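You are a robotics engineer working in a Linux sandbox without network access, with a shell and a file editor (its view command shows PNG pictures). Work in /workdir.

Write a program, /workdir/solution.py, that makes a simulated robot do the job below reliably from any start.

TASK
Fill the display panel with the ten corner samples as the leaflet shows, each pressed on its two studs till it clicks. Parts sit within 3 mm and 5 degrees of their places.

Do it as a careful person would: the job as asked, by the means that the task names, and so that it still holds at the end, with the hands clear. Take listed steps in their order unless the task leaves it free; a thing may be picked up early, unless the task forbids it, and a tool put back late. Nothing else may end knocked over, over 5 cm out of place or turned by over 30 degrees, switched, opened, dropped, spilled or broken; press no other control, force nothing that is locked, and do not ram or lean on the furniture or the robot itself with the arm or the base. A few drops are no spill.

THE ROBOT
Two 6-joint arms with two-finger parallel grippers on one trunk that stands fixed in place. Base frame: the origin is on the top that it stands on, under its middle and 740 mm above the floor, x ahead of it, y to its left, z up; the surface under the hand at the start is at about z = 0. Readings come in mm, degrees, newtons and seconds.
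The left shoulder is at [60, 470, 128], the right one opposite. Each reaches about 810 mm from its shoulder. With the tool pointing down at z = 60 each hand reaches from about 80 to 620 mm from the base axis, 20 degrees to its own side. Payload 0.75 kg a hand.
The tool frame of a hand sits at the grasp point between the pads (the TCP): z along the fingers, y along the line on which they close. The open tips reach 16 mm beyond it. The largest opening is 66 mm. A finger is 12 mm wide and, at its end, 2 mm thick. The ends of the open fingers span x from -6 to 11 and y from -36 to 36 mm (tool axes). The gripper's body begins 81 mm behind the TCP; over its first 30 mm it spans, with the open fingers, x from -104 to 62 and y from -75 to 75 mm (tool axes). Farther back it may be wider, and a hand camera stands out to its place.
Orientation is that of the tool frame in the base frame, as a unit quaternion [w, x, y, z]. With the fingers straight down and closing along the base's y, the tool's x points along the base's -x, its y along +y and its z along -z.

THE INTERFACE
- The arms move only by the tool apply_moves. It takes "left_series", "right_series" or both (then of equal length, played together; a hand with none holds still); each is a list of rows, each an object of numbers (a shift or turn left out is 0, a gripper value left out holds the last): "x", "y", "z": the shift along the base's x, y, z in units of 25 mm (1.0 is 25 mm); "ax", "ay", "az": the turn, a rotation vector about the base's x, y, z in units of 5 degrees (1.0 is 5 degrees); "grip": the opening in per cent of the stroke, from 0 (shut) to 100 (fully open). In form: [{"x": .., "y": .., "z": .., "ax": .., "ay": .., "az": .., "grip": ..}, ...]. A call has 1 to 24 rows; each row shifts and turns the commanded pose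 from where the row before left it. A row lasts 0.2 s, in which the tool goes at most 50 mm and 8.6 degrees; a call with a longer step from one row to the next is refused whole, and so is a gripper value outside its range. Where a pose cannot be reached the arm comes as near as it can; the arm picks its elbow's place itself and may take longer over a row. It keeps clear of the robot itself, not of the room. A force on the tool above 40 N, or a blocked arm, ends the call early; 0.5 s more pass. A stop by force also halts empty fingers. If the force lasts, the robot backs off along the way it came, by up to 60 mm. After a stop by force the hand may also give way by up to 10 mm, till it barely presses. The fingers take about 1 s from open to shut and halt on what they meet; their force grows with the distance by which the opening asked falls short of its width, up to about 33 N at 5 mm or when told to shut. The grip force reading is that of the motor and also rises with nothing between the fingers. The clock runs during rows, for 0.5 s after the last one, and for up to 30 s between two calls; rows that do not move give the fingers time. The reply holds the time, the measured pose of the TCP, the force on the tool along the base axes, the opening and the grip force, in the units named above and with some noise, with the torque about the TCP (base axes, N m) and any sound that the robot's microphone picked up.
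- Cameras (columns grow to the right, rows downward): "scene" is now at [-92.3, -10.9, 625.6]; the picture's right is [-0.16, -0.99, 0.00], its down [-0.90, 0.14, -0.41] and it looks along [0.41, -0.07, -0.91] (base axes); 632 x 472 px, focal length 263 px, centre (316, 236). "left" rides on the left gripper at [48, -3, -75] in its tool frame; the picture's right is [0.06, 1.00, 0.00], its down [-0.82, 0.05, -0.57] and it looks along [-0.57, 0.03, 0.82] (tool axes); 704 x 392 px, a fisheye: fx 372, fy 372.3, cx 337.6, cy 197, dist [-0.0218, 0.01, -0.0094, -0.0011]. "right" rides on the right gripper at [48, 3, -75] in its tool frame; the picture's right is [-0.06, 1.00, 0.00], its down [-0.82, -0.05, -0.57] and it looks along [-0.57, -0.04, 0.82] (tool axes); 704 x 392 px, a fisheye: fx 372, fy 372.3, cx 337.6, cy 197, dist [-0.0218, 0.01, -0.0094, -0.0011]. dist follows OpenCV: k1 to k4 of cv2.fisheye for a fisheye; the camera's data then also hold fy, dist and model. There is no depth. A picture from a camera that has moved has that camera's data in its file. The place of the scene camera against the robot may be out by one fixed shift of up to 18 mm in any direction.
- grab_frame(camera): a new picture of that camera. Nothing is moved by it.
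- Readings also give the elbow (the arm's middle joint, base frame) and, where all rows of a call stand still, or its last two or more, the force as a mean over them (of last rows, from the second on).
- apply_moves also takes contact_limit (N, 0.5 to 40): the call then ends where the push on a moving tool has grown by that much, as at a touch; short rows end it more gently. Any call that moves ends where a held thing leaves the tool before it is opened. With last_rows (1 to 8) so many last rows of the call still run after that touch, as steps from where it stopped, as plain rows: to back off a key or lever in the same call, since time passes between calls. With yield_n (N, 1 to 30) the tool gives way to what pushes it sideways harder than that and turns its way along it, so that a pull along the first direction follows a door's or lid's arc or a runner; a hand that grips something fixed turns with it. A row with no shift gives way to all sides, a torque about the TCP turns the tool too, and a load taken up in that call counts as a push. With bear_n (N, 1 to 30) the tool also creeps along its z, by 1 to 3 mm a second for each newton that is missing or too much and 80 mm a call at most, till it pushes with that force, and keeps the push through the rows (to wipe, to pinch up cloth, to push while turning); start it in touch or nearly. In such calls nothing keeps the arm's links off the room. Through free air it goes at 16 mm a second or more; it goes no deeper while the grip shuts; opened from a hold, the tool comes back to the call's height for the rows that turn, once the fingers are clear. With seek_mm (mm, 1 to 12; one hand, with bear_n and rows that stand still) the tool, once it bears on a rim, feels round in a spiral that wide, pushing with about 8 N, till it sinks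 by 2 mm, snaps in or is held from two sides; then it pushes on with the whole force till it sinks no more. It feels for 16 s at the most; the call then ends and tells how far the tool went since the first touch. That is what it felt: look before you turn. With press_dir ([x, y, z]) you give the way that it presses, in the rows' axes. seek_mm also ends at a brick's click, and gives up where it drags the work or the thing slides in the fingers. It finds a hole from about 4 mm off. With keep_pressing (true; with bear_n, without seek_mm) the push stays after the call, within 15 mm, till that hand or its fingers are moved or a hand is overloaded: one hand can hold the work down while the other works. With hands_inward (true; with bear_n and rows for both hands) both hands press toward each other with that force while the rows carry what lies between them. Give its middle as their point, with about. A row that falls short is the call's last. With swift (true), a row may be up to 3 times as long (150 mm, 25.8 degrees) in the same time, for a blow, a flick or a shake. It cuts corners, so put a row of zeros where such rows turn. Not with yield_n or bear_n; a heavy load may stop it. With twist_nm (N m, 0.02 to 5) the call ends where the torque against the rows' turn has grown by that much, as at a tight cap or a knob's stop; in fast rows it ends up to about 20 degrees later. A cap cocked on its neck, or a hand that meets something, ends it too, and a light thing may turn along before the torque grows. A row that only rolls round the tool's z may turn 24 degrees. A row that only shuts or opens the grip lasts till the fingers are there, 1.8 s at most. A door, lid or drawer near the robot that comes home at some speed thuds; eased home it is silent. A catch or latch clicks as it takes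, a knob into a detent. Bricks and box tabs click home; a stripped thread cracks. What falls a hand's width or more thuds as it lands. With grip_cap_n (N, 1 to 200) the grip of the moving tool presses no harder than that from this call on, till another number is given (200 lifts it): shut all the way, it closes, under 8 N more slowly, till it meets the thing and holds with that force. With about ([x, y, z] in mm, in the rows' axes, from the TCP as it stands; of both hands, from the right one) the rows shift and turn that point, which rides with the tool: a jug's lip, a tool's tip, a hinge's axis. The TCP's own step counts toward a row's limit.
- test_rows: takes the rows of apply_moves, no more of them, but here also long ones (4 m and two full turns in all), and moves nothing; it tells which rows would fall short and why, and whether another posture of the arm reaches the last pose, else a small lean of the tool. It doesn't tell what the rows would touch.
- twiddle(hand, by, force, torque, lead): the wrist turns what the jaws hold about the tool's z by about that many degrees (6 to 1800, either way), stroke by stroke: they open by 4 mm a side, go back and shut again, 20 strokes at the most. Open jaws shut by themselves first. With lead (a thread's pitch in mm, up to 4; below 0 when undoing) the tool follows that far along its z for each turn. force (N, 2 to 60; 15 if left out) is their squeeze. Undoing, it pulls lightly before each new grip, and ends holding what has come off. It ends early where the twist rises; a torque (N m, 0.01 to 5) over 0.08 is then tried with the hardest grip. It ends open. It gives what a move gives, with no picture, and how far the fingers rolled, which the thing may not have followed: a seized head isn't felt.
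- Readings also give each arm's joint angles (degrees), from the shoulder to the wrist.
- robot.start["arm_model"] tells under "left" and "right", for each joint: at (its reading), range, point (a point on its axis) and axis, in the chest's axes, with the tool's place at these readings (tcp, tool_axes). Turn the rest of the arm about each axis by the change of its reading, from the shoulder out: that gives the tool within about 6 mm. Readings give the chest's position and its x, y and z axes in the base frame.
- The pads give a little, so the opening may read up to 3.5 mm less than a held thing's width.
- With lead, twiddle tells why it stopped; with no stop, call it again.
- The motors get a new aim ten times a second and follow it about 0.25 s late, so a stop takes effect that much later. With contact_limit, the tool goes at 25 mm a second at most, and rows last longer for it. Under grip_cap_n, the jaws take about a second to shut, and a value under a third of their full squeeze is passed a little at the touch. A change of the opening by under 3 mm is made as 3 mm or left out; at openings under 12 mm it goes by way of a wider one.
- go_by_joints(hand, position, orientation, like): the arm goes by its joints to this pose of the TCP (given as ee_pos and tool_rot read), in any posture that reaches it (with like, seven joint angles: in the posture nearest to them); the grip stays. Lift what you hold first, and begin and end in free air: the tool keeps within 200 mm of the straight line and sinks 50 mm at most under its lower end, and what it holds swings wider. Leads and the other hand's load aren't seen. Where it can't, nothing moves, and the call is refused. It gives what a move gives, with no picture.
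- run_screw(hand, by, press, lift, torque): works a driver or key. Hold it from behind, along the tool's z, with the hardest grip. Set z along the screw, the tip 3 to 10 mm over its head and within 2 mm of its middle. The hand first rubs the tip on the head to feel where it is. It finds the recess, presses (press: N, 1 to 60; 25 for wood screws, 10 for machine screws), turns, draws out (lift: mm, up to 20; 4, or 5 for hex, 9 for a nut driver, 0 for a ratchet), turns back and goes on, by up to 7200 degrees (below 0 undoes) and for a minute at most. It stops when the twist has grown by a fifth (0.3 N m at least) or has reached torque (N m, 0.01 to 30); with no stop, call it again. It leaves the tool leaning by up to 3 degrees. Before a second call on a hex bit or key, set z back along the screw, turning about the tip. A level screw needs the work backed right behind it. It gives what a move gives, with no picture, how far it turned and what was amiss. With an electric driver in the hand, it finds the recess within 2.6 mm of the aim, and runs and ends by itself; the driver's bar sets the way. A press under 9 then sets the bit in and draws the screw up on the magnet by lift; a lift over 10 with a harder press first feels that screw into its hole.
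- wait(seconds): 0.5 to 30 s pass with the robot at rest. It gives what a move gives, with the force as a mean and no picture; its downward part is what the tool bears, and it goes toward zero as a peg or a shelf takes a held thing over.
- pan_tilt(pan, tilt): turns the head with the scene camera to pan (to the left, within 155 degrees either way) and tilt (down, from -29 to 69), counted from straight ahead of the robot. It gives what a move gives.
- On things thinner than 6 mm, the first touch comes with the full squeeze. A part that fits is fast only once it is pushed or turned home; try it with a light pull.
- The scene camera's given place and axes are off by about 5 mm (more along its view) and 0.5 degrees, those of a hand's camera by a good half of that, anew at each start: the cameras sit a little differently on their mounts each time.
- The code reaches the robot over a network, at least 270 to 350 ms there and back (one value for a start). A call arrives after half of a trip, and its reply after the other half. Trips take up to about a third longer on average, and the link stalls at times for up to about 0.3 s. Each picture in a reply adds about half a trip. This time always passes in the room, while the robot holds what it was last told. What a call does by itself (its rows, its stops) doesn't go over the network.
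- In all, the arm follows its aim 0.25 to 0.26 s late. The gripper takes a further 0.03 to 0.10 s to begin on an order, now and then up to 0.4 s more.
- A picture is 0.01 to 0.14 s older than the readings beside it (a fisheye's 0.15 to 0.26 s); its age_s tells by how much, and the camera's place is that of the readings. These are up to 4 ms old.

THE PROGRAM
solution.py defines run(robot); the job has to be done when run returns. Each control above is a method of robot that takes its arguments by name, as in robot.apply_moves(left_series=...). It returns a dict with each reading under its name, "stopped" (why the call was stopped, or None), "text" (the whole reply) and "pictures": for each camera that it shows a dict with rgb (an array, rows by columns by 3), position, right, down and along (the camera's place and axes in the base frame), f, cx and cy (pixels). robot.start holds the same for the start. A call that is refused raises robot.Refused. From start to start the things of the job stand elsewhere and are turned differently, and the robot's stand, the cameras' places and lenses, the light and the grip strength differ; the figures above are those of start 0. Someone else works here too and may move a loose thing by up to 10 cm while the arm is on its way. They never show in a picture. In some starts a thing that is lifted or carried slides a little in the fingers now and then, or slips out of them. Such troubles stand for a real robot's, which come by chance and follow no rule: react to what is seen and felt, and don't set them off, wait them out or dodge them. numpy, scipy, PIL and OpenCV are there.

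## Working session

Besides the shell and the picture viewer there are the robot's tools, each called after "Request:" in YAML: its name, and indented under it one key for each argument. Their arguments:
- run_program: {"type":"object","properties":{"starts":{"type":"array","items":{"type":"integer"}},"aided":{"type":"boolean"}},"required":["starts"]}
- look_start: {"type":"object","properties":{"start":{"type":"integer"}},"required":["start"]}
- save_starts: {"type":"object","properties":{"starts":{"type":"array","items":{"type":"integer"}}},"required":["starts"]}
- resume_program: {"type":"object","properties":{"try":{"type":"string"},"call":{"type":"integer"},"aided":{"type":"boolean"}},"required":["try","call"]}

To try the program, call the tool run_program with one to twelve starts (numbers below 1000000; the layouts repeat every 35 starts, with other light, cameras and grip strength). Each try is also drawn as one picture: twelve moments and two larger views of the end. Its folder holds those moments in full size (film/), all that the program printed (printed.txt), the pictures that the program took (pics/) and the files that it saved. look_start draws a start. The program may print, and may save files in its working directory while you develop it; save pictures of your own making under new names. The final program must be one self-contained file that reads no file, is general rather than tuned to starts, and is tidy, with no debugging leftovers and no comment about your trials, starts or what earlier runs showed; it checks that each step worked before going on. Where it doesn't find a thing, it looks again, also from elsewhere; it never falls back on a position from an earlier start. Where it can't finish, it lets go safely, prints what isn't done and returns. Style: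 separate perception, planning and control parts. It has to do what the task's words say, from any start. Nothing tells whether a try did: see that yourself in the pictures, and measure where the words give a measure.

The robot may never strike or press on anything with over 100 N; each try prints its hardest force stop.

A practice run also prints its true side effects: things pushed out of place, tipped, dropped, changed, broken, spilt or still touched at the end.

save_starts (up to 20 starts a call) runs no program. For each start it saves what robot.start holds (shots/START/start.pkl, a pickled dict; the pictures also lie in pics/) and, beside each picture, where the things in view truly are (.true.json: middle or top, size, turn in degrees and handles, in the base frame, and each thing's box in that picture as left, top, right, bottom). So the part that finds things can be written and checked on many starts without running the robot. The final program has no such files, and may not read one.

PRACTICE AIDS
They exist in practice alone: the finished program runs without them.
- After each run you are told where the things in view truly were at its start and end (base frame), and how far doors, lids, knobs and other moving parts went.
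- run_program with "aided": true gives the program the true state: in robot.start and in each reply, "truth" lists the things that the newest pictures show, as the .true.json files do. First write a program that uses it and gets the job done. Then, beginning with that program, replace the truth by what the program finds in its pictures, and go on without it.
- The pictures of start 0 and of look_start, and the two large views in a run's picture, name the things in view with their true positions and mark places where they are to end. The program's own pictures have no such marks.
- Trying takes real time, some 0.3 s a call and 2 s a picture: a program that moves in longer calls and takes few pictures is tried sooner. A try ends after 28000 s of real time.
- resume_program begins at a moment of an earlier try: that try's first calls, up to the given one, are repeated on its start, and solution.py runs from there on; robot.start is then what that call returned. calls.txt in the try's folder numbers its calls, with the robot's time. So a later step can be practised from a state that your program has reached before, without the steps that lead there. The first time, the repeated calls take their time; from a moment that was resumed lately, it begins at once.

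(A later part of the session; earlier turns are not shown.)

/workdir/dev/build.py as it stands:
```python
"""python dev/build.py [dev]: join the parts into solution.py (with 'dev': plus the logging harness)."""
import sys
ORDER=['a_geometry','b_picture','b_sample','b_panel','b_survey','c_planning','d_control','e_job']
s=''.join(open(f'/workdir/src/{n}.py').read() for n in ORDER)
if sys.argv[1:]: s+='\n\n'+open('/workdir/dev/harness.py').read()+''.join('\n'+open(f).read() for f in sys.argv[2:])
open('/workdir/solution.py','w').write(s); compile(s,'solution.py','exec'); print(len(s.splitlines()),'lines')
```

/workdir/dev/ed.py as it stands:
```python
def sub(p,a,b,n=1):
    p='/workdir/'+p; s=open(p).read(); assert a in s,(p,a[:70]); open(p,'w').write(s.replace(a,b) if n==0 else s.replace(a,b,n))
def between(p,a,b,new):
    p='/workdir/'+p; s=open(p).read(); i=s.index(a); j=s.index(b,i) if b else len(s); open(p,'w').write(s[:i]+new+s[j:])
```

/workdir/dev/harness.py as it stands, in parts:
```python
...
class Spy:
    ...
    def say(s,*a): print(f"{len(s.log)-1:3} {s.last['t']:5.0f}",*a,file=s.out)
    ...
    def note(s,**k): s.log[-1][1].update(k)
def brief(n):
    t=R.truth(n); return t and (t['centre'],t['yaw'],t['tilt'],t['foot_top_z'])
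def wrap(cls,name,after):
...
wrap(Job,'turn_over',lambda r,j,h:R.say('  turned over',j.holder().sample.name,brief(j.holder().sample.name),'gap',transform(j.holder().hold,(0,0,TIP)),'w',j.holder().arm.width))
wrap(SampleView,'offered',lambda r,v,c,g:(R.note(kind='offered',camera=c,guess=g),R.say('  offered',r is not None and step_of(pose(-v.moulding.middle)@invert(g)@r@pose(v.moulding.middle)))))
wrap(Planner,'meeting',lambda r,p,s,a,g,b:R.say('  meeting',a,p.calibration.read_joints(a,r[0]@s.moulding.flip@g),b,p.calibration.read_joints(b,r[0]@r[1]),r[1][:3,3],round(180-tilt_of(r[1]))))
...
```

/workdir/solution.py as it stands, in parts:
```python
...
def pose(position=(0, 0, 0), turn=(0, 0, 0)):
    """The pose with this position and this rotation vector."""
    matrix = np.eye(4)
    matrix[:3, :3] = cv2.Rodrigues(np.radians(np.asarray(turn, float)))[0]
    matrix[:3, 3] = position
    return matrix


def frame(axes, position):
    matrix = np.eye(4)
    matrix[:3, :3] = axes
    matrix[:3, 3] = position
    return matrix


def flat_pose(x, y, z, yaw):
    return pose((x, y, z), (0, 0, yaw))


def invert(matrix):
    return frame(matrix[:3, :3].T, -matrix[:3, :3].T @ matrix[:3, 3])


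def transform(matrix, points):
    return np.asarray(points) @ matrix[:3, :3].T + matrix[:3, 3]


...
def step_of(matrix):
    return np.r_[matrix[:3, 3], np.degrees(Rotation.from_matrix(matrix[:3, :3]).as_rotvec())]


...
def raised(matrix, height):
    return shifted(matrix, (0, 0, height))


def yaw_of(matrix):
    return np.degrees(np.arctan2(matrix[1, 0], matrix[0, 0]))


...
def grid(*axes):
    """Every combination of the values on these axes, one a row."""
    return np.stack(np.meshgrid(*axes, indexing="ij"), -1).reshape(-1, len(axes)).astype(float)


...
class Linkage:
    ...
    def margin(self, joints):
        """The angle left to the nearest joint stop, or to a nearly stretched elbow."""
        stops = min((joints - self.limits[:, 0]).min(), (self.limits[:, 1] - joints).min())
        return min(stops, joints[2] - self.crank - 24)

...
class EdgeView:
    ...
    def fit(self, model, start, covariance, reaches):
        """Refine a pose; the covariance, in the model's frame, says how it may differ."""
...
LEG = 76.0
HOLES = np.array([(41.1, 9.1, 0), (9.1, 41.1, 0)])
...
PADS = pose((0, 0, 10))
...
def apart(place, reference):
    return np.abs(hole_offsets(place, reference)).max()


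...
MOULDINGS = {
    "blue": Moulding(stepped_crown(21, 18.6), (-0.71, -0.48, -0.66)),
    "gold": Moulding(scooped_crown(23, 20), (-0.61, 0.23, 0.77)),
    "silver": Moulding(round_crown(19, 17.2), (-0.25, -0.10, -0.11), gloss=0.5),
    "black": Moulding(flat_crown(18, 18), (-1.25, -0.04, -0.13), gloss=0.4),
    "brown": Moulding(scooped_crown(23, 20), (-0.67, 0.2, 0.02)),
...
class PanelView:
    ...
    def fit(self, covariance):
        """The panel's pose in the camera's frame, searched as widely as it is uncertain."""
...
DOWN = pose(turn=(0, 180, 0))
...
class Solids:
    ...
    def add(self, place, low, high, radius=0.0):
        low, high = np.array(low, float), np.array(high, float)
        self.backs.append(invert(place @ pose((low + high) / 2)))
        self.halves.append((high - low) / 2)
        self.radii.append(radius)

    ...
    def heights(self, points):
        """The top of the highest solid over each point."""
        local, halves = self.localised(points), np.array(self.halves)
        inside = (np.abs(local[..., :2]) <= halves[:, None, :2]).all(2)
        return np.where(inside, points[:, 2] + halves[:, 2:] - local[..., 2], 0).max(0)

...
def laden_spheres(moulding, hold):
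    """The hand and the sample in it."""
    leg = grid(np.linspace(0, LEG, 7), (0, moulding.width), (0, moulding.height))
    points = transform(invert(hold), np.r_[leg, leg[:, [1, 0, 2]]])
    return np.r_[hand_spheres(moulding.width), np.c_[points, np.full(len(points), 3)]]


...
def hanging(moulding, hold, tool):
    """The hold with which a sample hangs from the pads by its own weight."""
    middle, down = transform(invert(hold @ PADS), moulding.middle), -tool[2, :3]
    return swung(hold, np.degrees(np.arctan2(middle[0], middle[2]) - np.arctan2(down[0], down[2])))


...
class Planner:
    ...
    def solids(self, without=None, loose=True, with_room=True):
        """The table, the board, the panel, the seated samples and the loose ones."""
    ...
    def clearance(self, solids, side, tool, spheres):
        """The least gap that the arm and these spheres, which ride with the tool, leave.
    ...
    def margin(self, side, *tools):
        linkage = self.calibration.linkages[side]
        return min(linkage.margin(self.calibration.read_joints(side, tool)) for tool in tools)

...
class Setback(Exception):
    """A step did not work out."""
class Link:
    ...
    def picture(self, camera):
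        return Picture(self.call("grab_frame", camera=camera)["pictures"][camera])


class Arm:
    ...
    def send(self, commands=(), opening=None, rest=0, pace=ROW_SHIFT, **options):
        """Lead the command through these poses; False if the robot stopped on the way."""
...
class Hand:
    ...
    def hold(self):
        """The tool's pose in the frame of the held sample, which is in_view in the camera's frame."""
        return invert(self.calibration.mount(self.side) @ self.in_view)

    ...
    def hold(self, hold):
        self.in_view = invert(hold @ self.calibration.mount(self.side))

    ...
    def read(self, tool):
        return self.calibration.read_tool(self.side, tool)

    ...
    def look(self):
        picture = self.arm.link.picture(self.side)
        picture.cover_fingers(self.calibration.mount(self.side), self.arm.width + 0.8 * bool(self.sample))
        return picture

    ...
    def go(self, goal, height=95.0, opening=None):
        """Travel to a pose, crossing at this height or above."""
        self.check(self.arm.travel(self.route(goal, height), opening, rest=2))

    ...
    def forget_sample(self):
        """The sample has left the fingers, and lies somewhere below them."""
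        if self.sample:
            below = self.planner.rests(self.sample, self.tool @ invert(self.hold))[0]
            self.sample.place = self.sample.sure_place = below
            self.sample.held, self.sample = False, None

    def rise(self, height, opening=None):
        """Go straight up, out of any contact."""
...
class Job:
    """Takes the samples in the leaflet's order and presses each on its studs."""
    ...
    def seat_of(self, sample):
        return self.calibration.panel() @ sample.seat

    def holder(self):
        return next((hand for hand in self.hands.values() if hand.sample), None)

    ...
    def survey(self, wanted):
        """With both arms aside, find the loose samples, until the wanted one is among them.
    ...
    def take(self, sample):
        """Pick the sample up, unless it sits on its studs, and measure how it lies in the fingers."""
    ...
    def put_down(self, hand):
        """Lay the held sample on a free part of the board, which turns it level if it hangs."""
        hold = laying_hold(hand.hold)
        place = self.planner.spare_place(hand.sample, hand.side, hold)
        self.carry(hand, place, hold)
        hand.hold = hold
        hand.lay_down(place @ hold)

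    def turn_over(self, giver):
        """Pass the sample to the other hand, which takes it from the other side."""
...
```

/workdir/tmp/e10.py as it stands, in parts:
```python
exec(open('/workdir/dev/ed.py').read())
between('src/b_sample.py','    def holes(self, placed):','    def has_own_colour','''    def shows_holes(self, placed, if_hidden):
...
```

```bash
cd /workdir && cat > dev/mix.py <<'EOF'
# practice only: flips some samples unbeknown to the program, and lets others fall while tilted
_done=set(); _get=Job.get_hold; _carry=Job.carry
def _rng(s): return np.random.default_rng([int(abs(R.start['left_ee_pos'][0]*1000+R.start['right_ee_pos'][2]*10)),len(s.name),s.row,SEED])
def _fate(s):
    u=_rng(s).random()
    return None if s.name in _done else 'flip' if u<FLIP_SHARE else 'tumble' if u<FLIP_SHARE+TUMBLE_SHARE else None
def get_flip(j,s):
    if _fate(s)!='flip': return _get(j,s)
    if not s.held:
        if s.place is None: j.survey(s)
        j.take(s)
    if not s.upside_down: j.turn_over(j.holder())
    j.put_down(j.holder()); _done.add(s.name); R.say('  FLIPPED',s.name,brief(s.name))
    s.upside_down=False
    raise Setback('staged')
def carry_tumble(j,hand,place,hold):
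    s=hand.sample
    if _fate(s)!='tumble' or apart(place,j.seat_of(s))>5: return _carry(j,hand,place,hold)
    _done.add(s.name); rng=_rng(s); rng.random(); m=s.moulding; P=j.planner
    here=hand.tool@invert(hold); a=transform(here,m.middle); b=transform(place,m.middle)
    leg=grid((0,LEG),(0,m.width),(0,m.height)); pts=np.r_[leg,leg[:,[1,0,2]]]
    for _ in range(200):
        at=a+(b-a)*rng.uniform(0,.75); sign=np.sign(step_of(invert(hold)@hanging(m,hold,hand.tool))[4])
        base=flat_pose(*at[:2],100,yaw_of(here)+rng.uniform(-40,40))@pose(-m.middle)
        tool=base@hold@PADS@pose(turn=(0,-sign*rng.uniform(45,80),0))@invert(PADS)
        q=transform(tool@invert(hold),pts); ground=P.solids(s,with_room=False).heights(q).max()
        tool=raised(tool,ground+rng.uniform(12,35)-q[:,2].min())
        if P.margin(hand.side,tool)>8 and P.clearance(P.solids(s),hand.side,tool,laden_spheres(m,hold))>2: break
    else: return _carry(j,hand,place,hold)
    hand.go(tool,height=150)
    hand.arm.send(opening=50); hand.arm.send(opening=0,rest=3); R.say('  DROPPED',s.name,'w',hand.arm.width)
    hand.forget_sample(); hand.rise(60); hand.go(frame(DOWN[:3,:3],(*hand.tool[:2,3],150)),150); hand.look(); R.say('  FELL',s.name,brief(s.name))
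    raise Setback('staged')
Job.get_hold=get_flip; Job.carry=carry_tumble
FLIP_SHARE,TUMBLE_SHARE,SEED=0.12,0.18,0
EOF
cat >> dev/harness.py <<'EOF'
wrap(SampleView,'shows_holes',lambda r,v,*a,**k:R.say('  HOLES',r,round(v.fit.support,2)))
EOF
python - <<'EOF'
exec(open('/workdir/dev/ed.py').read())
sub('dev/harness.py',"(R.note(kind='offered',camera=c,guess=g),","(R.note(kind='offered',camera=c,guess=g,name=next(n for n,m in MOULDINGS.items() if v.moulding in (m,m.reverse)),reverse=v.moulding not in MOULDINGS.values(),placed=v.fit.placed,clear=v.picture.clear>0),")
EOF
python dev/build.py dev dev/mix.py; python -m py_compile solution.py
```

```text
2341 lines
```

Request:
run_program:
  starts: [0,1,2,5,6,7,9,11,15,17,21,28]
  aided: true

```text
start 0: the program crashed; ended at 218 s after 99 calls; force stops 0; side effects: none; picture: runs/034_start0/film.png
truly, at the start (base frame, mm): gold corner sample middle [452.0, 347.0, 19.0], turned 98.0 degrees; black corner sample middle [464.0, 210.0, 18.0], turned -89.0 degrees; red corner sample middle [358.0, -240.0, 18.0], turned -77.0 degrees; white corner sample middle [358.0, 210.0, 18.0], turned -91.0 degrees; green corner sample middle [253.0, -240.0, 18.0], turned -92.0 degrees; blue corner sample middle [202.0, -476.0, 14.0], turned 124.0 degrees; silver corner sample middle [509.0, -399.0, 18.0], turned 51.0 degrees; brown corner sample middle [92.0, 172.0, 10.0], turned -32.0 degrees; pink corner sample middle [289.0, 346.0, 18.0], turned -75.0 degrees; orange corner sample middle [463.0, -240.0, 18.0], turned -76.0 degrees; display panel middle [357.0, -15.0, 20.0], turned -90.0 degrees; sample job board middle [357.0, -15.0, 5.0], turned -90.0 degrees; leaflet middle [649.0, -1.0, 133.0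], turned -90.0 degrees; yellow shirt middle [424.0, 509.0, 36.0], its own corners (two of the hem, then the upper outer ends) [[319.0, 494.0, 6.0], [408.0, 469.0, 6.0], [493.0, 448.0, 12.0], [353.0, 565.0, 5.0]], the middle of its top edge [525.0, 559.0, 12.0], 21% lying open; shirt tray middle [422.0, 505.0, 45.0], turned -90.0 degrees
truly, at the end (base frame, mm): gold corner sample middle [450.0, 49.0, 36.0], turned -90.0 degrees; black corner sample middle [464.0, 210.0, 18.0], turned -89.0 degrees; red corner sample middle [358.0, -240.0, 18.0], turned -77.0 degrees; white corner sample middle [358.0, 210.0, 18.0], turned -91.0 degrees; green corner sample middle [274.0, -218.0, 18.0], turned -91.0 degrees; blue corner sample middle [450.0, -79.0, 35.0], turned -90.0 degrees; silver corner sample middle [509.0, -399.0, 18.0], turned 51.0 degrees; brown corner sample middle [92.0, 172.0, 10.0], turned -32.0 degrees; pink corner sample middle [289.0, 346.0, 18.0], turned -75.0 degrees; orange corner sample middle [463.0, -240.0, 18.0], turned -76.0 degrees; yellow shirt middle [424.0, 509.0, 36.0], its own corners (two of the hem, then the upper outer ends) [[319.0, 494.0, 6.0], [408.0, 469.0, 6.0], [493.0, 448.0, 12.0], [353.0, 565.0, 5.0]], the middle of its top edge [525.0, 559.0, 12.0], 21% lying open; shirt tray middle [422.0, 505.0, 45.0], turned -90.0 degrees; display panel middle [357.0, -15.0, 20.0], turned -90.0 degrees; sample job board middle [357.0, -15.0, 5.0], turned -90.0 degrees
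The blue sample: the right hand was stopped: stopped in row 10 (right hand): the held thing left the tool; the commanded pose is now the measured one.
The gold sample: the left arm is at the end of its reach.
The gold sample: the left arm is at the end of its reach.
Traceback (most recent call last):
  File "solution.py", line 2294, in run
    try: plain_run(R)
         ~~~~~~~~~^^^
  File "solution.py", line 2220, in run
    job.do()
    ~~~~~~^^
  File "solution.py", line 2212, in do
    if not self.persist(f"The {sample.name} sample", step, recovery):
           ~~~~~~~~~~~~^^^^^^^^^^^^^^^^^^^^^^^^^^^^^^^^^^^^^^^^^^^^^
  File "solution.py", line 2195, in persist
    step()
    ~~~~^^
  File "solution.py", line 2249, in g
    try: r=f(*a,**k)
           ~^^^^^^^^
  File "solution.py", line 2155, in mount
    hand = self.get_hold(sample)
  File "solution.py", line 2314, in get_flip
    if _fate(s)!='flip': return _get(j,s)
                                ~~~~^^^^^
  File "solution.py", line 2065, in get_hold
    self.take(sample)
    ~~~~~~~~~^^^^^^^^
  File "solution.py", line 2249, in g
    try: r=f(*a,**k)
           ~^^^^^^^^
  File "solution.py", line 1972, in take
    hand, hold = self.approach(sample)
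                 ~~~~~~~~~~~~~^^^^^^^^
  File "solution.py", line 1959, in approach
    hand, hold = self.choose_grasp(sample)
                 ~~~~~~~~~~~~~~~~~^^^^^^^^
  File "solution.py", line 2256, in g
    after(r,*a,**k); return r
    ~~~~~^^^^^^^^^^
  File "solution.py", line 2277, in <lambda>
    wrap(Job,'choose_grasp',lambda r,j,s:R.say('==',s.name,r[0].side,'at',mid(s),'hold',r[1][:3,3],'lean',round(180-tilt_of(r[1])),'flipped',bool(r[1][:2,0].sum()>0),'UPSIDE'*s.upside_down))
                                                                                                                                                                      ~~~~~~~~^~~~~~~~~~~~~~
TypeError: can't multiply sequence by non-int of type 'numpy.bool'

start 1: the program ran to its end; ended at 898 s after 447 calls; force stops 0; side effects: none; picture: runs/034_start1/film.png
truly, at the start (base frame, mm): gold corner sample middle [476.0, 343.0, 19.0], turned -24.0 degrees; black corner sample middle [464.0, 210.0, 18.0], turned -89.0 degrees; red corner sample middle [358.0, -240.0, 18.0], turned -77.0 degrees; white corner sample middle [358.0, 210.0, 18.0], turned -91.0 degrees; green corner sample middle [191.0, -245.0, 18.0], turned -117.0 degrees; blue corner sample middle [285.0, -420.0, 19.0], turned -102.0 degrees; silver corner sample middle [495.0, -398.0, 18.0], turned -43.0 degrees; brown corner sample middle [252.0, 210.0, 19.0], turned -94.0 degrees; pink corner sample middle [269.0, 360.0, 18.0], turned 160.0 degrees; orange corner sample middle [463.0, -240.0, 18.0], turned -76.0 degrees; display panel middle [357.0, -15.0, 20.0], turned -90.0 degrees; sample job board middle [357.0, -15.0, 5.0], turned -90.0 degrees; leaflet middle [645.0, 3.0,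 133.0], turned -88.0 degrees
truly, at the end (base frame, mm): gold corner sample middle [449.0, 49.0, 35.0], turned -90.0 degrees; black corner sample middle [400.0, 49.0, 34.0], turned -90.0 degrees; red corner sample middle [350.0, 48.0, 34.0], turned -90.0 degrees; white corner sample middle [299.0, 48.0, 34.0], turned -90.0 degrees; green corner sample middle [250.0, 48.0, 34.0], turned -90.0 degrees; blue corner sample middle [450.0, -79.0, 35.0], turned -90.0 degrees; silver corner sample middle [400.0, -79.0, 34.0], turned -90.0 degrees; brown corner sample middle [349.0, -80.0, 35.0], turned -90.0 degrees; pink corner sample middle [301.0, -80.0, 34.0], turned -90.0 degrees; orange corner sample middle [250.0, -80.0, 34.0], turned -90.0 degrees; yellow shirt middle [424.0, 509.0, 36.0], its own corners (two of the hem, then the upper outer ends) [[319.0, 494.0, 6.0], [408.0, 469.0, 6.0], [493.0, 448.0, 12.0], [353.0, 565.0, 5.0]], the middle of its top edge [525.0, 559.0, 12.0], 21% lying open; shirt tray middle [422.0, 505.0, 45.0], turned -90.0 degrees; display panel middle [357.0, -16.0, 20.0], turned -90.0 degrees; sample job board middle [357.0, -15.0, 5.0], turned -90.0 degrees
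The blue sample: staged.
The gold sample: staged.
The silver sample: staged.
The silver sample: no grasp reaches it.
The brown sample: staged.
All ten samples have clicked onto the panel.

start 2: the program crashed; ended at 274 s after 126 calls; force stops 0; side effects: none; picture: runs/034_start2/film.png
truly, at the start (base frame, mm): gold corner sample middle [456.0, 320.0, 19.0], turned 2.0 degrees; black corner sample middle [464.0, 210.0, 18.0], turned -89.0 degrees; red corner sample middle [358.0, -240.0, 18.0], turned -77.0 degrees; white corner sample middle [358.0, 210.0, 18.0], turned -91.0 degrees; green corner sample middle [202.0, -239.0, 18.0], turned -166.0 degrees; blue corner sample middle [245.0, -387.0, 19.0], turned -140.0 degrees; silver corner sample middle [501.0, -400.0, 18.0], turned 168.0 degrees; brown corner sample middle [252.0, 210.0, 19.0], turned -94.0 degrees; pink corner sample middle [212.0, 381.0, 18.0], turned 90.0 degrees; orange corner sample middle [476.0, -282.0, 18.0], turned 173.0 degrees; display panel middle [357.0, -15.0, 20.0], turned -90.0 degrees; sample job board middle [357.0, -15.0, 5.0], turned -90.0 degrees; leaflet middle [647.0, -1.0, 133.0], turned -90.0 degrees; yellow shirt middle [424.0, 509.0, 36.0], its own corners (two of the hem, then the upper outer ends) [[319.0, 494.0, 6.0], [407.0, 469.0, 6.0], [493.0, 448.0, 12.0], [353.0, 565.0, 5.0]], the middle of its top edge [525.0, 559.0, 12.0], 21% lying open; shirt tray middle [422.0, 505.0, 45.0], turned -90.0 degrees
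truly, at the end (base frame, mm): gold corner sample middle [449.0, 49.0, 35.0], turned -90.0 degrees; black corner sample middle [464.0, 210.0, 18.0], turned -89.0 degrees; red corner sample middle [358.0, -240.0, 18.0], turned -77.0 degrees; white corner sample middle [358.0, 210.0, 18.0], turned -91.0 degrees; green corner sample middle [202.0, -239.0, 18.0], turned -166.0 degrees; blue corner sample middle [450.0, -79.0, 35.0], turned -90.0 degrees; silver corner sample middle [327.0, 314.0, 18.0], turned 90.0 degrees; brown corner sample middle [252.0, 210.0, 19.0], turned -94.0 degrees; pink corner sample middle [212.0, 381.0, 18.0], turned 90.0 degrees; orange corner sample middle [476.0, -282.0, 18.0], turned 173.0 degrees; yellow shirt middle [424.0, 509.0, 36.0], its own corners (two of the hem, then the upper outer ends) [[319.0, 494.0, 6.0], [407.0, 469.0, 6.0], [493.0, 448.0, 12.0], [353.0, 565.0, 5.0]], the middle of its top edge [525.0, 559.0, 12.0], 21% lying open; shirt tray middle [422.0, 505.0, 45.0], turned -90.0 degrees; display panel middle [357.0, -15.0, 20.0], turned -90.0 degrees; sample job board middle [357.0, -15.0, 5.0], turned -90.0 degrees
The silver sample: staged.
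The silver sample: the fingers missed it.
Traceback (most recent call last):
  File "solution.py", line 2294, in run
    try: plain_run(R)
         ~~~~~~~~~^^^
  File "solution.py", line 2220, in run
    job.do()
    ~~~~~~^^
  File "solution.py", line 2212, in do
    if not self.persist(f"The {sample.name} sample", step, recovery):
           ~~~~~~~~~~~~^^^^^^^^^^^^^^^^^^^^^^^^^^^^^^^^^^^^^^^^^^^^^
  File "solution.py", line 2195, in persist
    step()
    ~~~~^^
  File "solution.py", line 2249, in g
    try: r=f(*a,**k)
           ~^^^^^^^^
  File "solution.py", line 2155, in mount
    hand = self.get_hold(sample)
  File "solution.py", line 2314, in get_flip
    if _fate(s)!='flip': return _get(j,s)
                                ~~~~^^^^^
  File "solution.py", line 2065, in get_hold
    self.take(sample)
    ~~~~~~~~~^^^^^^^^
  File "solution.py", line 2249, in g
    try: r=f(*a,**k)
           ~^^^^^^^^
  File "solution.py", line 1972, in take
    hand, hold = self.approach(sample)
                 ~~~~~~~~~~~~~^^^^^^^^
  File "solution.py", line 1959, in approach
    hand, hold = self.choose_grasp(sample)
                 ~~~~~~~~~~~~~~~~~^^^^^^^^
  File "solution.py", line 2256, in g
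    after(r,*a,**k); return r
    ~~~~~^^^^^^^^^^
  File "solution.py", line 2277, in <lambda>
    wrap(Job,'choose_grasp',lambda r,j,s:R.say('==',s.name,r[0].side,'at',mid(s),'hold',r[1][:3,3],'lean',round(180-tilt_of(r[1])),'flipped',bool(r[1][:2,0].sum()>0),'UPSIDE'*s.upside_down))
                                                                                                                                                                      ~~~~~~~~^~~~~~~~~~~~~~
TypeError: can't multiply sequence by non-int of type 'numpy.bool'

start 5: the program crashed; ended at 406 s after 157 calls; force stops 0; side effects: none; picture: runs/034_start5/film.png
truly, at the start (base frame, mm): gold corner sample middle [417.0, 345.0, 19.0], turned -78.0 degrees; black corner sample middle [464.0, 210.0, 18.0], turned -89.0 degrees; red corner sample middle [314.0, -291.0, 18.0], turned 101.0 degrees; white corner sample middle [358.0, 210.0, 18.0], turned -91.0 degrees; green corner sample middle [183.0, -228.0, 16.0], turned 111.0 degrees; blue corner sample middle [268.0, -442.0, 18.0], turned -132.0 degrees; silver corner sample middle [397.0, -443.0, 17.0], turned 111.0 degrees; brown corner sample middle [217.0, 192.0, 19.0], turned -30.0 degrees; pink corner sample middle [229.0, 368.0, 18.0], turned 118.0 degrees; orange corner sample middle [463.0, -240.0, 18.0], turned -76.0 degrees; display panel middle [357.0, -15.0, 20.0], turned -90.0 degrees; sample job board middle [357.0, -15.0, 5.0], turned -90.0 degrees; leaflet middle [643.0, -22.0, 133.0], turned -91.0 degrees
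truly, at the end (base frame, mm): gold corner sample middle [416.0, -258.0, 19.0], turned 110.0 degrees; black corner sample middle [464.0, 210.0, 18.0], turned -89.0 degrees; red corner sample middle [314.0, -291.0, 18.0], turned 101.0 degrees; white corner sample middle [358.0, 210.0, 18.0], turned -91.0 degrees; green corner sample middle [183.0, -228.0, 16.0], turned 111.0 degrees; blue corner sample middle [450.0, -79.0, 35.0], turned -90.0 degrees; silver corner sample middle [397.0, -443.0, 17.0], turned 111.0 degrees; brown corner sample middle [217.0, 192.0, 19.0], turned -30.0 degrees; pink corner sample middle [229.0, 368.0, 18.0], turned 118.0 degrees; orange corner sample middle [463.0, -240.0, 18.0], turned -76.0 degrees; display panel middle [357.0, -15.0, 20.0], turned -90.0 degrees; sample job board middle [357.0, -15.0, 5.0], turned -90.0 degrees; yellow shirt middle [424.0, 509.0, 36.0], its own corners (two of the hem, then the upper outer ends) [[319.0, 494.0, 6.0], [408.0, 469.0, 6.0], [493.0, 448.0, 12.0], [353.0, 565.0, 5.0]], the middle of its top edge [525.0, 559.0, 12.0], 21% lying open; shirt tray middle [422.0, 505.0, 45.0], turned -90.0 degrees; leaflet middle [643.0, -22.0, 133.0], turned -91.0 degrees
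The blue sample: staged.
The gold sample: staged.
Traceback (most recent call last):
  File "solution.py", line 2294, in run
    try: plain_run(R)
         ~~~~~~~~~^^^
  File "solution.py", line 2220, in run
    job.do()
    ~~~~~~^^
  File "solution.py", line 2212, in do
    if not self.persist(f"The {sample.name} sample", step, recovery):
           ~~~~~~~~~~~~^^^^^^^^^^^^^^^^^^^^^^^^^^^^^^^^^^^^^^^^^^^^^
  File "solution.py", line 2195, in persist
    step()
    ~~~~^^
  File "solution.py", line 2249, in g
    try: r=f(*a,**k)
           ~^^^^^^^^
  File "solution.py", line 2155, in mount
    hand = self.get_hold(sample)
  File "solution.py", line 2314, in get_flip
    if _fate(s)!='flip': return _get(j,s)
                                ~~~~^^^^^
  File "solution.py", line 2065, in get_hold
    self.take(sample)
    ~~~~~~~~~^^^^^^^^
  File "solution.py", line 2249, in g
    try: r=f(*a,**k)
           ~^^^^^^^^
  File "solution.py", line 1972, in take
    hand, hold = self.approach(sample)
                 ~~~~~~~~~~~~~^^^^^^^^
  File "solution.py", line 1959, in approach
    hand, hold = self.choose_grasp(sample)
                 ~~~~~~~~~~~~~~~~~^^^^^^^^
  File "solution.py", line 2256, in g
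    after(r,*a,**k); return r
    ~~~~~^^^^^^^^^^
  File "solution.py", line 2277, in <lambda>
    wrap(Job,'choose_grasp',lambda r,j,s:R.say('==',s.name,r[0].side,'at',mid(s),'hold',r[1][:3,3],'lean',round(180-tilt_of(r[1])),'flipped',bool(r[1][:2,0].sum()>0),'UPSIDE'*s.upside_down))
                                                                                                                                                                      ~~~~~~~~^~~~~~~~~~~~~~
TypeError: can't multiply sequence by non-int of type 'numpy.bool'

start 6: the program crashed; ended at 493 s after 204 calls; force stops 0; side effects: none; picture: runs/034_start6/film.png
truly, at the start (base frame, mm): gold corner sample middle [417.0, 345.0, 19.0], turned -78.0 degrees; black corner sample middle [464.0, 210.0, 18.0], turned -89.0 degrees; red corner sample middle [358.0, -240.0, 18.0], turned -77.0 degrees; white corner sample middle [358.0, 210.0, 18.0], turned -91.0 degrees; green corner sample middle [165.0, -227.0, 13.0], turned 109.0 degrees; blue corner sample middle [207.0, -372.0, 19.0], turned -74.0 degrees; silver corner sample middle [418.0, -452.0, 16.0], turned -20.0 degrees; brown corner sample middle [210.0, 213.0, 19.0], turned -176.0 degrees; pink corner sample middle [259.0, 357.0, 18.0], turned 102.0 degrees; orange corner sample middle [463.0, -240.0, 18.0], turned -76.0 degrees; display panel middle [357.0, -15.0, 20.0], turned -90.0 degrees; sample job board middle [357.0, -15.0, 5.0], turned -90.0 degrees; leaflet middle [645.0, 13.0, 133.0], turned -89.0 degrees
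truly, at the end (base frame, mm): gold corner sample middle [449.0, 49.0, 35.0], turned -90.0 degrees; black corner sample middle [405.0, 105.0, 43.0], turned -78.0 degrees; red corner sample middle [369.0, -268.0, 18.0], turned -76.0 degrees; white corner sample middle [358.0, 210.0, 18.0], turned -91.0 degrees; green corner sample middle [165.0, -227.0, 13.0], turned 109.0 degrees; blue corner sample middle [450.0, -79.0, 35.0], turned -90.0 degrees; silver corner sample middle [400.0, -79.0, 34.0], turned -90.0 degrees; brown corner sample middle [210.0, 213.0, 19.0], turned -176.0 degrees; pink corner sample middle [259.0, 357.0, 18.0], turned 102.0 degrees; orange corner sample middle [463.0, -239.0, 18.0], turned -76.0 degrees; yellow shirt middle [424.0, 509.0, 36.0], its own corners (two of the hem, then the upper outer ends) [[319.0, 494.0, 6.0], [407.0, 469.0, 6.0], [493.0, 448.0, 12.0], [353.0, 565.0, 5.0]], the middle of its top edge [525.0, 559.0, 12.0], 21% lying open; shirt tray middle [422.0, 505.0, 45.0], turned -90.0 degrees; display panel middle [357.0, -15.0, 20.0], turned -90.0 degrees; sample job board middle [357.0, -15.0, 5.0], turned -90.0 degrees
The blue sample: staged.
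The gold sample: staged.
The black sample: staged.
The black sample: no grasp reaches it.
The black sample: it isn't where it was seen.
The black sample: no grasp reaches it.
Traceback (most recent call last):
  File "solution.py", line 2294, in run
    try: plain_run(R)
         ~~~~~~~~~^^^
  File "solution.py", line 2220, in run
    job.do()
    ~~~~~~^^
  File "solution.py", line 2212, in do
    if not self.persist(f"The {sample.name} sample", step, recovery):
           ~~~~~~~~~~~~^^^^^^^^^^^^^^^^^^^^^^^^^^^^^^^^^^^^^^^^^^^^^
  File "solution.py", line 2195, in persist
    step()
    ~~~~^^
  File "solution.py", line 2249, in g
    try: r=f(*a,**k)
           ~^^^^^^^^
  File "solution.py", line 2155, in mount
    hand = self.get_hold(sample)
  File "solution.py", line 2314, in get_flip
    if _fate(s)!='flip': return _get(j,s)
                                ~~~~^^^^^
  File "solution.py", line 2065, in get_hold
    self.take(sample)
    ~~~~~~~~~^^^^^^^^
  File "solution.py", line 2249, in g
    try: r=f(*a,**k)
           ~^^^^^^^^
  File "solution.py", line 1972, in take
    hand, hold = self.approach(sample)
                 ~~~~~~~~~~~~~^^^^^^^^
  File "solution.py", line 1959, in approach
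    hand, hold = self.choose_grasp(sample)
                 ~~~~~~~~~~~~~~~~~^^^^^^^^
  File "solution.py", line 2256, in g
    after(r,*a,**k); return r
    ~~~~~^^^^^^^^^^
  File "solution.py", line 2277, in <lambda>
    wrap(Job,'choose_grasp',lambda r,j,s:R.say('==',s.name,r[0].side,'at',mid(s),'hold',r[1][:3,3],'lean',round(180-tilt_of(r[1])),'flipped',bool(r[1][:2,0].sum()>0),'UPSIDE'*s.upside_down))
                                                                                                                                                                      ~~~~~~~~^~~~~~~~~~~~~~
TypeError: can't multiply sequence by non-int of type 'numpy.bool'

start 7: the program crashed; ended at 106 s after 45 calls; force stops 0; side effects: none; picture: runs/034_start7/film.png
truly, at the start (base frame, mm): gold corner sample middle [476.0, 374.0, 19.0], turned -1.0 degrees; black corner sample middle [464.0, 210.0, 18.0], turned -89.0 degrees; red corner sample middle [358.0, -240.0, 18.0], turned -77.0 degrees; white corner sample middle [358.0, 210.0, 18.0], turned -91.0 degrees; green corner sample middle [180.0, -244.0, 17.0], turned -161.0 degrees; blue corner sample middle [226.0, -423.0, 19.0], turned -175.0 degrees; silver corner sample middle [501.0, -421.0, 18.0], turned 21.0 degrees; brown corner sample middle [187.0, 207.0, 18.0], turned -129.0 degrees; pink corner sample middle [289.0, 346.0, 18.0], turned -75.0 degrees; orange corner sample middle [463.0, -240.0, 18.0], turned -76.0 degrees; display panel middle [357.0, -15.0, 20.0], turned -90.0 degrees; sample job board middle [357.0, -15.0, 5.0], turned -90.0 degrees; leaflet middle [647.0, -1.0, 133.0], turned -90.0 degrees
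truly, at the end (base frame, mm): gold corner sample middle [476.0, 374.0, 19.0], turned -1.0 degrees; black corner sample middle [464.0, 210.0, 18.0], turned -89.0 degrees; red corner sample middle [358.0, -240.0, 18.0], turned -77.0 degrees; white corner sample middle [358.0, 210.0, 18.0], turned -91.0 degrees; green corner sample middle [180.0, -244.0, 17.0], turned -161.0 degrees; blue corner sample middle [326.0, -282.0, 31.0], turned 143.0 degrees; silver corner sample middle [501.0, -421.0, 18.0], turned 21.0 degrees; brown corner sample middle [187.0, 207.0, 18.0], turned -129.0 degrees; pink corner sample middle [289.0, 346.0, 18.0], turned -75.0 degrees; orange corner sample middle [463.0, -240.0, 18.0], turned -76.0 degrees; display panel middle [357.0, -15.0, 20.0], turned -90.0 degrees; sample job board middle [357.0, -15.0, 5.0], turned -90.0 degrees; yellow shirt middle [424.0, 509.0, 36.0], its own corners (two of the hem, then the upper outer ends) [[319.0, 494.0, 6.0], [408.0, 469.0, 6.0], [493.0, 448.0, 12.0], [353.0, 565.0, 5.0]], the middle of its top edge [525.0, 559.0, 12.0], 21% lying open; shirt tray middle [422.0, 505.0, 45.0], turned -90.0 degrees; leaflet middle [647.0, -1.0, 133.0], turned -90.0 degrees
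The blue sample: staged.
Traceback (most recent call last):
  File "solution.py", line 2294, in run
    try: plain_run(R)
         ~~~~~~~~~^^^
  File "solution.py", line 2220, in run
    job.do()
    ~~~~~~^^
  File "solution.py", line 2212, in do
    if not self.persist(f"The {sample.name} sample", step, recovery):
           ~~~~~~~~~~~~^^^^^^^^^^^^^^^^^^^^^^^^^^^^^^^^^^^^^^^^^^^^^
  File "solution.py", line 2195, in persist
    step()
    ~~~~^^
  File "solution.py", line 2249, in g
    try: r=f(*a,**k)
           ~^^^^^^^^
  File "solution.py", line 2155, in mount
    hand = self.get_hold(sample)
  File "solution.py", line 2314, in get_flip
    if _fate(s)!='flip': return _get(j,s)
                                ~~~~^^^^^
  File "solution.py", line 2065, in get_hold
    self.take(sample)
    ~~~~~~~~~^^^^^^^^
  File "solution.py", line 2249, in g
    try: r=f(*a,**k)
           ~^^^^^^^^
  File "solution.py", line 1972, in take
    hand, hold = self.approach(sample)
                 ~~~~~~~~~~~~~^^^^^^^^
  File "solution.py", line 1959, in approach
    hand, hold = self.choose_grasp(sample)
                 ~~~~~~~~~~~~~~~~~^^^^^^^^
  File "solution.py", line 2256, in g
    after(r,*a,**k); return r
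    ~~~~~^^^^^^^^^^
  File "solution.py", line 2277, in <lambda>
    wrap(Job,'choose_grasp',lambda r,j,s:R.say('==',s.name,r[0].side,'at',mid(s),'hold',r[1][:3,3],'lean',round(180-tilt_of(r[1])),'flipped',bool(r[1][:2,0].sum()>0),'UPSIDE'*s.upside_down))
                                                                                                                                                                      ~~~~~~~~^~~~~~~~~~~~~~
TypeError: can't multiply sequence by non-int of type 'numpy.bool'

start 9: the program ran to its end; ended at 881 s after 457 calls; force stops 0; side effects: none; picture: runs/034_start9/film.png
truly, at the start (base frame, mm): gold corner sample middle [368.0, 337.0, 19.0], turned 31.0 degrees; black corner sample middle [464.0, 210.0, 18.0], turned -89.0 degrees; red corner sample middle [358.0, -240.0, 18.0], turned -77.0 degrees; white corner sample middle [358.0, 210.0, 18.0], turned -91.0 degrees; green corner sample middle [109.0, -249.0, 9.0], turned -166.0 degrees; blue corner sample middle [286.0, -442.0, 18.0], turned -132.0 degrees; silver corner sample middle [514.0, -391.0, 18.0], turned -135.0 degrees; brown corner sample middle [212.0, 191.0, 19.0], turned 151.0 degrees; pink corner sample middle [217.0, 399.0, 18.0], turned 3.0 degrees; orange corner sample middle [463.0, -240.0, 18.0], turned -76.0 degrees; display panel middle [357.0, -15.0, 20.0], turned -90.0 degrees; sample job board middle [357.0, -15.0, 5.0], turned -90.0 degrees; leaflet middle [641.0, 40.0, 133.0], turned -90.0 degrees
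truly, at the end (base frame, mm): gold corner sample middle [449.0, 48.0, 35.0], turned -90.0 degrees; black corner sample middle [400.0, 49.0, 34.0], turned -90.0 degrees; red corner sample middle [350.0, 49.0, 34.0], turned -90.0 degrees; white corner sample middle [299.0, 49.0, 34.0], turned -90.0 degrees; green corner sample middle [250.0, 49.0, 34.0], turned -90.0 degrees; blue corner sample middle [449.0, -80.0, 35.0], turned -90.0 degrees; silver corner sample middle [400.0, -79.0, 34.0], turned -90.0 degrees; brown corner sample middle [348.0, -79.0, 35.0], turned -90.0 degrees; pink corner sample middle [300.0, -79.0, 34.0], turned -90.0 degrees; orange corner sample middle [249.0, -79.0, 34.0], turned -90.0 degrees; yellow shirt middle [424.0, 509.0, 36.0], its own corners (two of the hem, then the upper outer ends) [[319.0, 494.0, 6.0], [408.0, 469.0, 6.0], [493.0, 448.0, 12.0], [353.0, 565.0, 5.0]], the middle of its top edge [525.0, 559.0, 12.0], 21% lying open; shirt tray middle [422.0, 505.0, 45.0], turned -90.0 degrees; display panel middle [356.0, -15.0, 20.0], turned -90.0 degrees; sample job board middle [357.0, -15.0, 5.0], turned -90.0 degrees
The black sample: staged.
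The red sample: staged.
The pink sample: staged.
The white sample: staged.
The orange sample: staged.
The green sample: staged.
All ten samples have clicked onto the panel.

start 11: the program ran to its end; ended at 638 s after 330 calls; force stops 0; side effects: none; picture: runs/034_start11/film.png
truly, at the start (base frame, mm): gold corner sample middle [465.0, 344.0, 19.0], turned -58.0 degrees; black corner sample middle [464.0, 210.0, 18.0], turned -89.0 degrees; red corner sample middle [358.0, -240.0, 18.0], turned -77.0 degrees; white corner sample middle [358.0, 210.0, 18.0], turned -91.0 degrees; green corner sample middle [93.0, -178.0, 9.0], turned 4.0 degrees; blue corner sample middle [239.0, -355.0, 19.0], turned 178.0 degrees; silver corner sample middle [476.0, -398.0, 18.0], turned -6.0 degrees; brown corner sample middle [81.0, 149.0, 10.0], turned -86.0 degrees; pink corner sample middle [210.0, 376.0, 18.0], turned 168.0 degrees; orange corner sample middle [368.0, -396.0, 18.0], turned 93.0 degrees; display panel middle [357.0, -15.0, 20.0], turned -90.0 degrees; sample job board middle [357.0, -15.0, 5.0], turned -90.0 degrees; leaflet middle [646.0, 78.0, 133.0], turned -91.0 degrees
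truly, at the end (base frame, mm): gold corner sample middle [448.0, 50.0, 35.0], turned -90.0 degrees; black corner sample middle [400.0, 50.0, 34.0], turned -90.0 degrees; red corner sample middle [349.0, 49.0, 34.0], turned -90.0 degrees; white corner sample middle [299.0, 49.0, 34.0], turned -90.0 degrees; green corner sample middle [249.0, 49.0, 34.0], turned -90.0 degrees; blue corner sample middle [449.0, -78.0, 35.0], turned -90.0 degrees; silver corner sample middle [400.0, -78.0, 34.0], turned -89.0 degrees; brown corner sample middle [349.0, -79.0, 35.0], turned -90.0 degrees; pink corner sample middle [300.0, -79.0, 34.0], turned -90.0 degrees; orange corner sample middle [249.0, -79.0, 34.0], turned -90.0 degrees; yellow shirt middle [424.0, 509.0, 36.0], its own corners (two of the hem, then the upper outer ends) [[319.0, 494.0, 6.0], [407.0, 469.0, 6.0], [493.0, 448.0, 12.0], [353.0, 565.0, 5.0]], the middle of its top edge [525.0, 559.0, 12.0], 21% lying open; shirt tray middle [422.0, 505.0, 45.0], turned -90.0 degrees; display panel middle [356.0, -15.0, 20.0], turned -90.0 degrees
The orange sample: staged.
All ten samples have clicked onto the panel.

start 15: the program crashed; ended at 138 s after 44 calls; force stops 0; side effects: none; picture: runs/034_start15/film.png
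truly, at the start (base frame, mm): gold corner sample middle [486.0, 312.0, 19.0], turned -176.0 degrees; black corner sample middle [464.0, 160.0, 18.0], turned -89.0 degrees; red corner sample middle [358.0, -290.0, 18.0], turned -77.0 degrees; white corner sample middle [358.0, 160.0, 18.0], turned -91.0 degrees; green corner sample middle [253.0, -290.0, 18.0], turned -92.0 degrees; blue corner sample middle [274.0, -501.0, 17.0], turned -165.0 degrees; silver corner sample middle [464.0, -500.0, 17.0], turned 50.0 degrees; brown corner sample middle [203.0, 145.0, 19.0], turned 21.0 degrees; pink corner sample middle [252.0, 310.0, 18.0], turned -178.0 degrees; orange corner sample middle [463.0, -290.0, 18.0], turned -76.0 degrees; display panel middle [357.0, -65.0, 20.0], turned -90.0 degrees; sample job board middle [357.0, -65.0, 5.0], turned -90.0 degrees; leaflet middle [647.0, -51.0, 133.0], turned -90.0 degrees
truly, at the end (base frame, mm): gold corner sample middle [486.0, 312.0, 19.0], turned -176.0 degrees; black corner sample middle [464.0, 160.0, 18.0], turned -89.0 degrees; red corner sample middle [358.0, -290.0, 18.0], turned -77.0 degrees; white corner sample middle [358.0, 160.0, 18.0], turned -91.0 degrees; green corner sample middle [253.0, -290.0, 18.0], turned -92.0 degrees; blue corner sample middle [381.0, -339.0, 28.0], turned 169.0 degrees; silver corner sample middle [464.0, -500.0, 17.0], turned 50.0 degrees; brown corner sample middle [203.0, 145.0, 19.0], turned 21.0 degrees; pink corner sample middle [252.0, 310.0, 18.0], turned -178.0 degrees; orange corner sample middle [463.0, -290.0, 18.0], turned -76.0 degrees; yellow shirt middle [424.0, 459.0, 36.0], its own corners (two of the hem, then the upper outer ends) [[319.0,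 444.0, 6.0], [408.0, 419.0, 6.0], [493.0, 398.0, 12.0], [353.0, 515.0, 5.0]], the middle of its top edge [525.0, 509.0, 12.0], 21% lying open; shirt tray middle [422.0, 455.0, 45.0], turned -90.0 degrees; display panel middle [357.0, -65.0, 20.0], turned -90.0 degrees; sample job board middle [357.0, -65.0, 5.0], turned -90.0 degrees; leaflet middle [647.0, -51.0, 133.0], turned -90.0 degrees
The blue sample: staged.
Traceback (most recent call last):
  File "solution.py", line 2294, in run
    try: plain_run(R)
         ~~~~~~~~~^^^
  File "solution.py", line 2220, in run
    job.do()
    ~~~~~~^^
  File "solution.py", line 2212, in do
    if not self.persist(f"The {sample.name} sample", step, recovery):
           ~~~~~~~~~~~~^^^^^^^^^^^^^^^^^^^^^^^^^^^^^^^^^^^^^^^^^^^^^
  File "solution.py", line 2195, in persist
    step()
    ~~~~^^
  File "solution.py", line 2249, in g
    try: r=f(*a,**k)
           ~^^^^^^^^
  File "solution.py", line 2155, in mount
    hand = self.get_hold(sample)
  File "solution.py", line 2314, in get_flip
    if _fate(s)!='flip': return _get(j,s)
                                ~~~~^^^^^
  File "solution.py", line 2065, in get_hold
    self.take(sample)
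    ~~~~~~~~~^^^^^^^^
  File "solution.py", line 2249, in g
    try: r=f(*a,**k)
           ~^^^^^^^^
  File "solution.py", line 1972, in take
    hand, hold = self.approach(sample)
                 ~~~~~~~~~~~~~^^^^^^^^
  File "solution.py", line 1959, in approach
    hand, hold = self.choose_grasp(sample)
                 ~~~~~~~~~~~~~~~~~^^^^^^^^
  File "solution.py", line 2256, in g
    after(r,*a,**k); return r
    ~~~~~^^^^^^^^^^
  File "solution.py", line 2277, in <lambda>
    wrap(Job,'choose_grasp',lambda r,j,s:R.say('==',s.name,r[0].side,'at',mid(s),'hold',r[1][:3,3],'lean',round(180-tilt_of(r[1])),'flipped',bool(r[1][:2,0].sum()>0),'UPSIDE'*s.upside_down))
                                                                                                                                                                      ~~~~~~~~^~~~~~~~~~~~~~
TypeError: can't multiply sequence by non-int of type 'numpy.bool'

start 17: the program crashed; ended at 716 s after 329 calls; force stops 0; side effects: none; picture: runs/034_start17/film.png
truly, at the start (base frame, mm): gold corner sample middle [507.0, 332.0, 19.0], turned 169.0 degrees; black corner sample middle [464.0, 210.0, 18.0], turned -89.0 degrees; red corner sample middle [358.0, -240.0, 18.0], turned -77.0 degrees; white corner sample middle [349.0, 268.0, 18.0], turned 89.0 degrees; green corner sample middle [245.0, -216.0, 18.0], turned 89.0 degrees; blue corner sample middle [252.0, -438.0, 19.0], turned -165.0 degrees; silver corner sample middle [482.0, -446.0, 17.0], turned -105.0 degrees; brown corner sample middle [225.0, 207.0, 19.0], turned 48.0 degrees; pink corner sample middle [212.0, 349.0, 18.0], turned -109.0 degrees; orange corner sample middle [463.0, -240.0, 18.0], turned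 -76.0 degrees; display panel middle [357.0, -15.0, 20.0], turned -90.0 degrees; sample job board middle [357.0, -15.0, 5.0], turned -90.0 degrees; leaflet middle [647.0, -23.0, 133.0], turned -90.0 degrees
truly, at the end (base frame, mm): gold corner sample middle [449.0, 49.0, 35.0], turned -90.0 degrees; black corner sample middle [324.0, -341.0, 18.0], turned -90.0 degrees; red corner sample middle [358.0, -239.0, 18.0], turned -77.0 degrees; white corner sample middle [351.0, 270.0, 18.0], turned 89.0 degrees; green corner sample middle [245.0, -216.0, 18.0], turned 89.0 degrees; blue corner sample middle [450.0, -79.0, 35.0], turned -90.0 degrees; silver corner sample middle [401.0, -79.0, 34.0], turned -90.0 degrees; brown corner sample middle [225.0, 207.0, 19.0], turned 48.0 degrees; pink corner sample middle [212.0, 349.0, 18.0], turned -109.0 degrees; orange corner sample middle [463.0, -240.0, 18.0], turned -76.0 degrees; yellow shirt middle [424.0, 509.0, 36.0], its own corners (two of the hem, then the upper outer ends) [[319.0, 494.0, 6.0], [407.0, 469.0, 6.0], [493.0, 448.0, 12.0], [353.0, 565.0, 5.0]], the middle of its top edge [525.0, 559.0, 12.0], 21% lying open; shirt tray middle [422.0, 505.0, 45.0], turned -90.0 degrees; display panel middle [357.0, -15.0, 20.0], turned -90.0 degrees; sample job board middle [357.0, -15.0, 5.0], turned -90.0 degrees
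The blue sample: the left arm is at the end of its reach.
The blue sample: staged.
The gold sample: the right hand was stopped: stopped in row 7 (right hand): the held thing left the tool; the commanded pose is now the measured one.
The gold sample: staged.
The silver sample: staged.
The black sample: staged.
Traceback (most recent call last):
  File "solution.py", line 2294, in run
    try: plain_run(R)
         ~~~~~~~~~^^^
  File "solution.py", line 2220, in run
    job.do()
    ~~~~~~^^
  File "solution.py", line 2212, in do
    if not self.persist(f"The {sample.name} sample", step, recovery):
           ~~~~~~~~~~~~^^^^^^^^^^^^^^^^^^^^^^^^^^^^^^^^^^^^^^^^^^^^^
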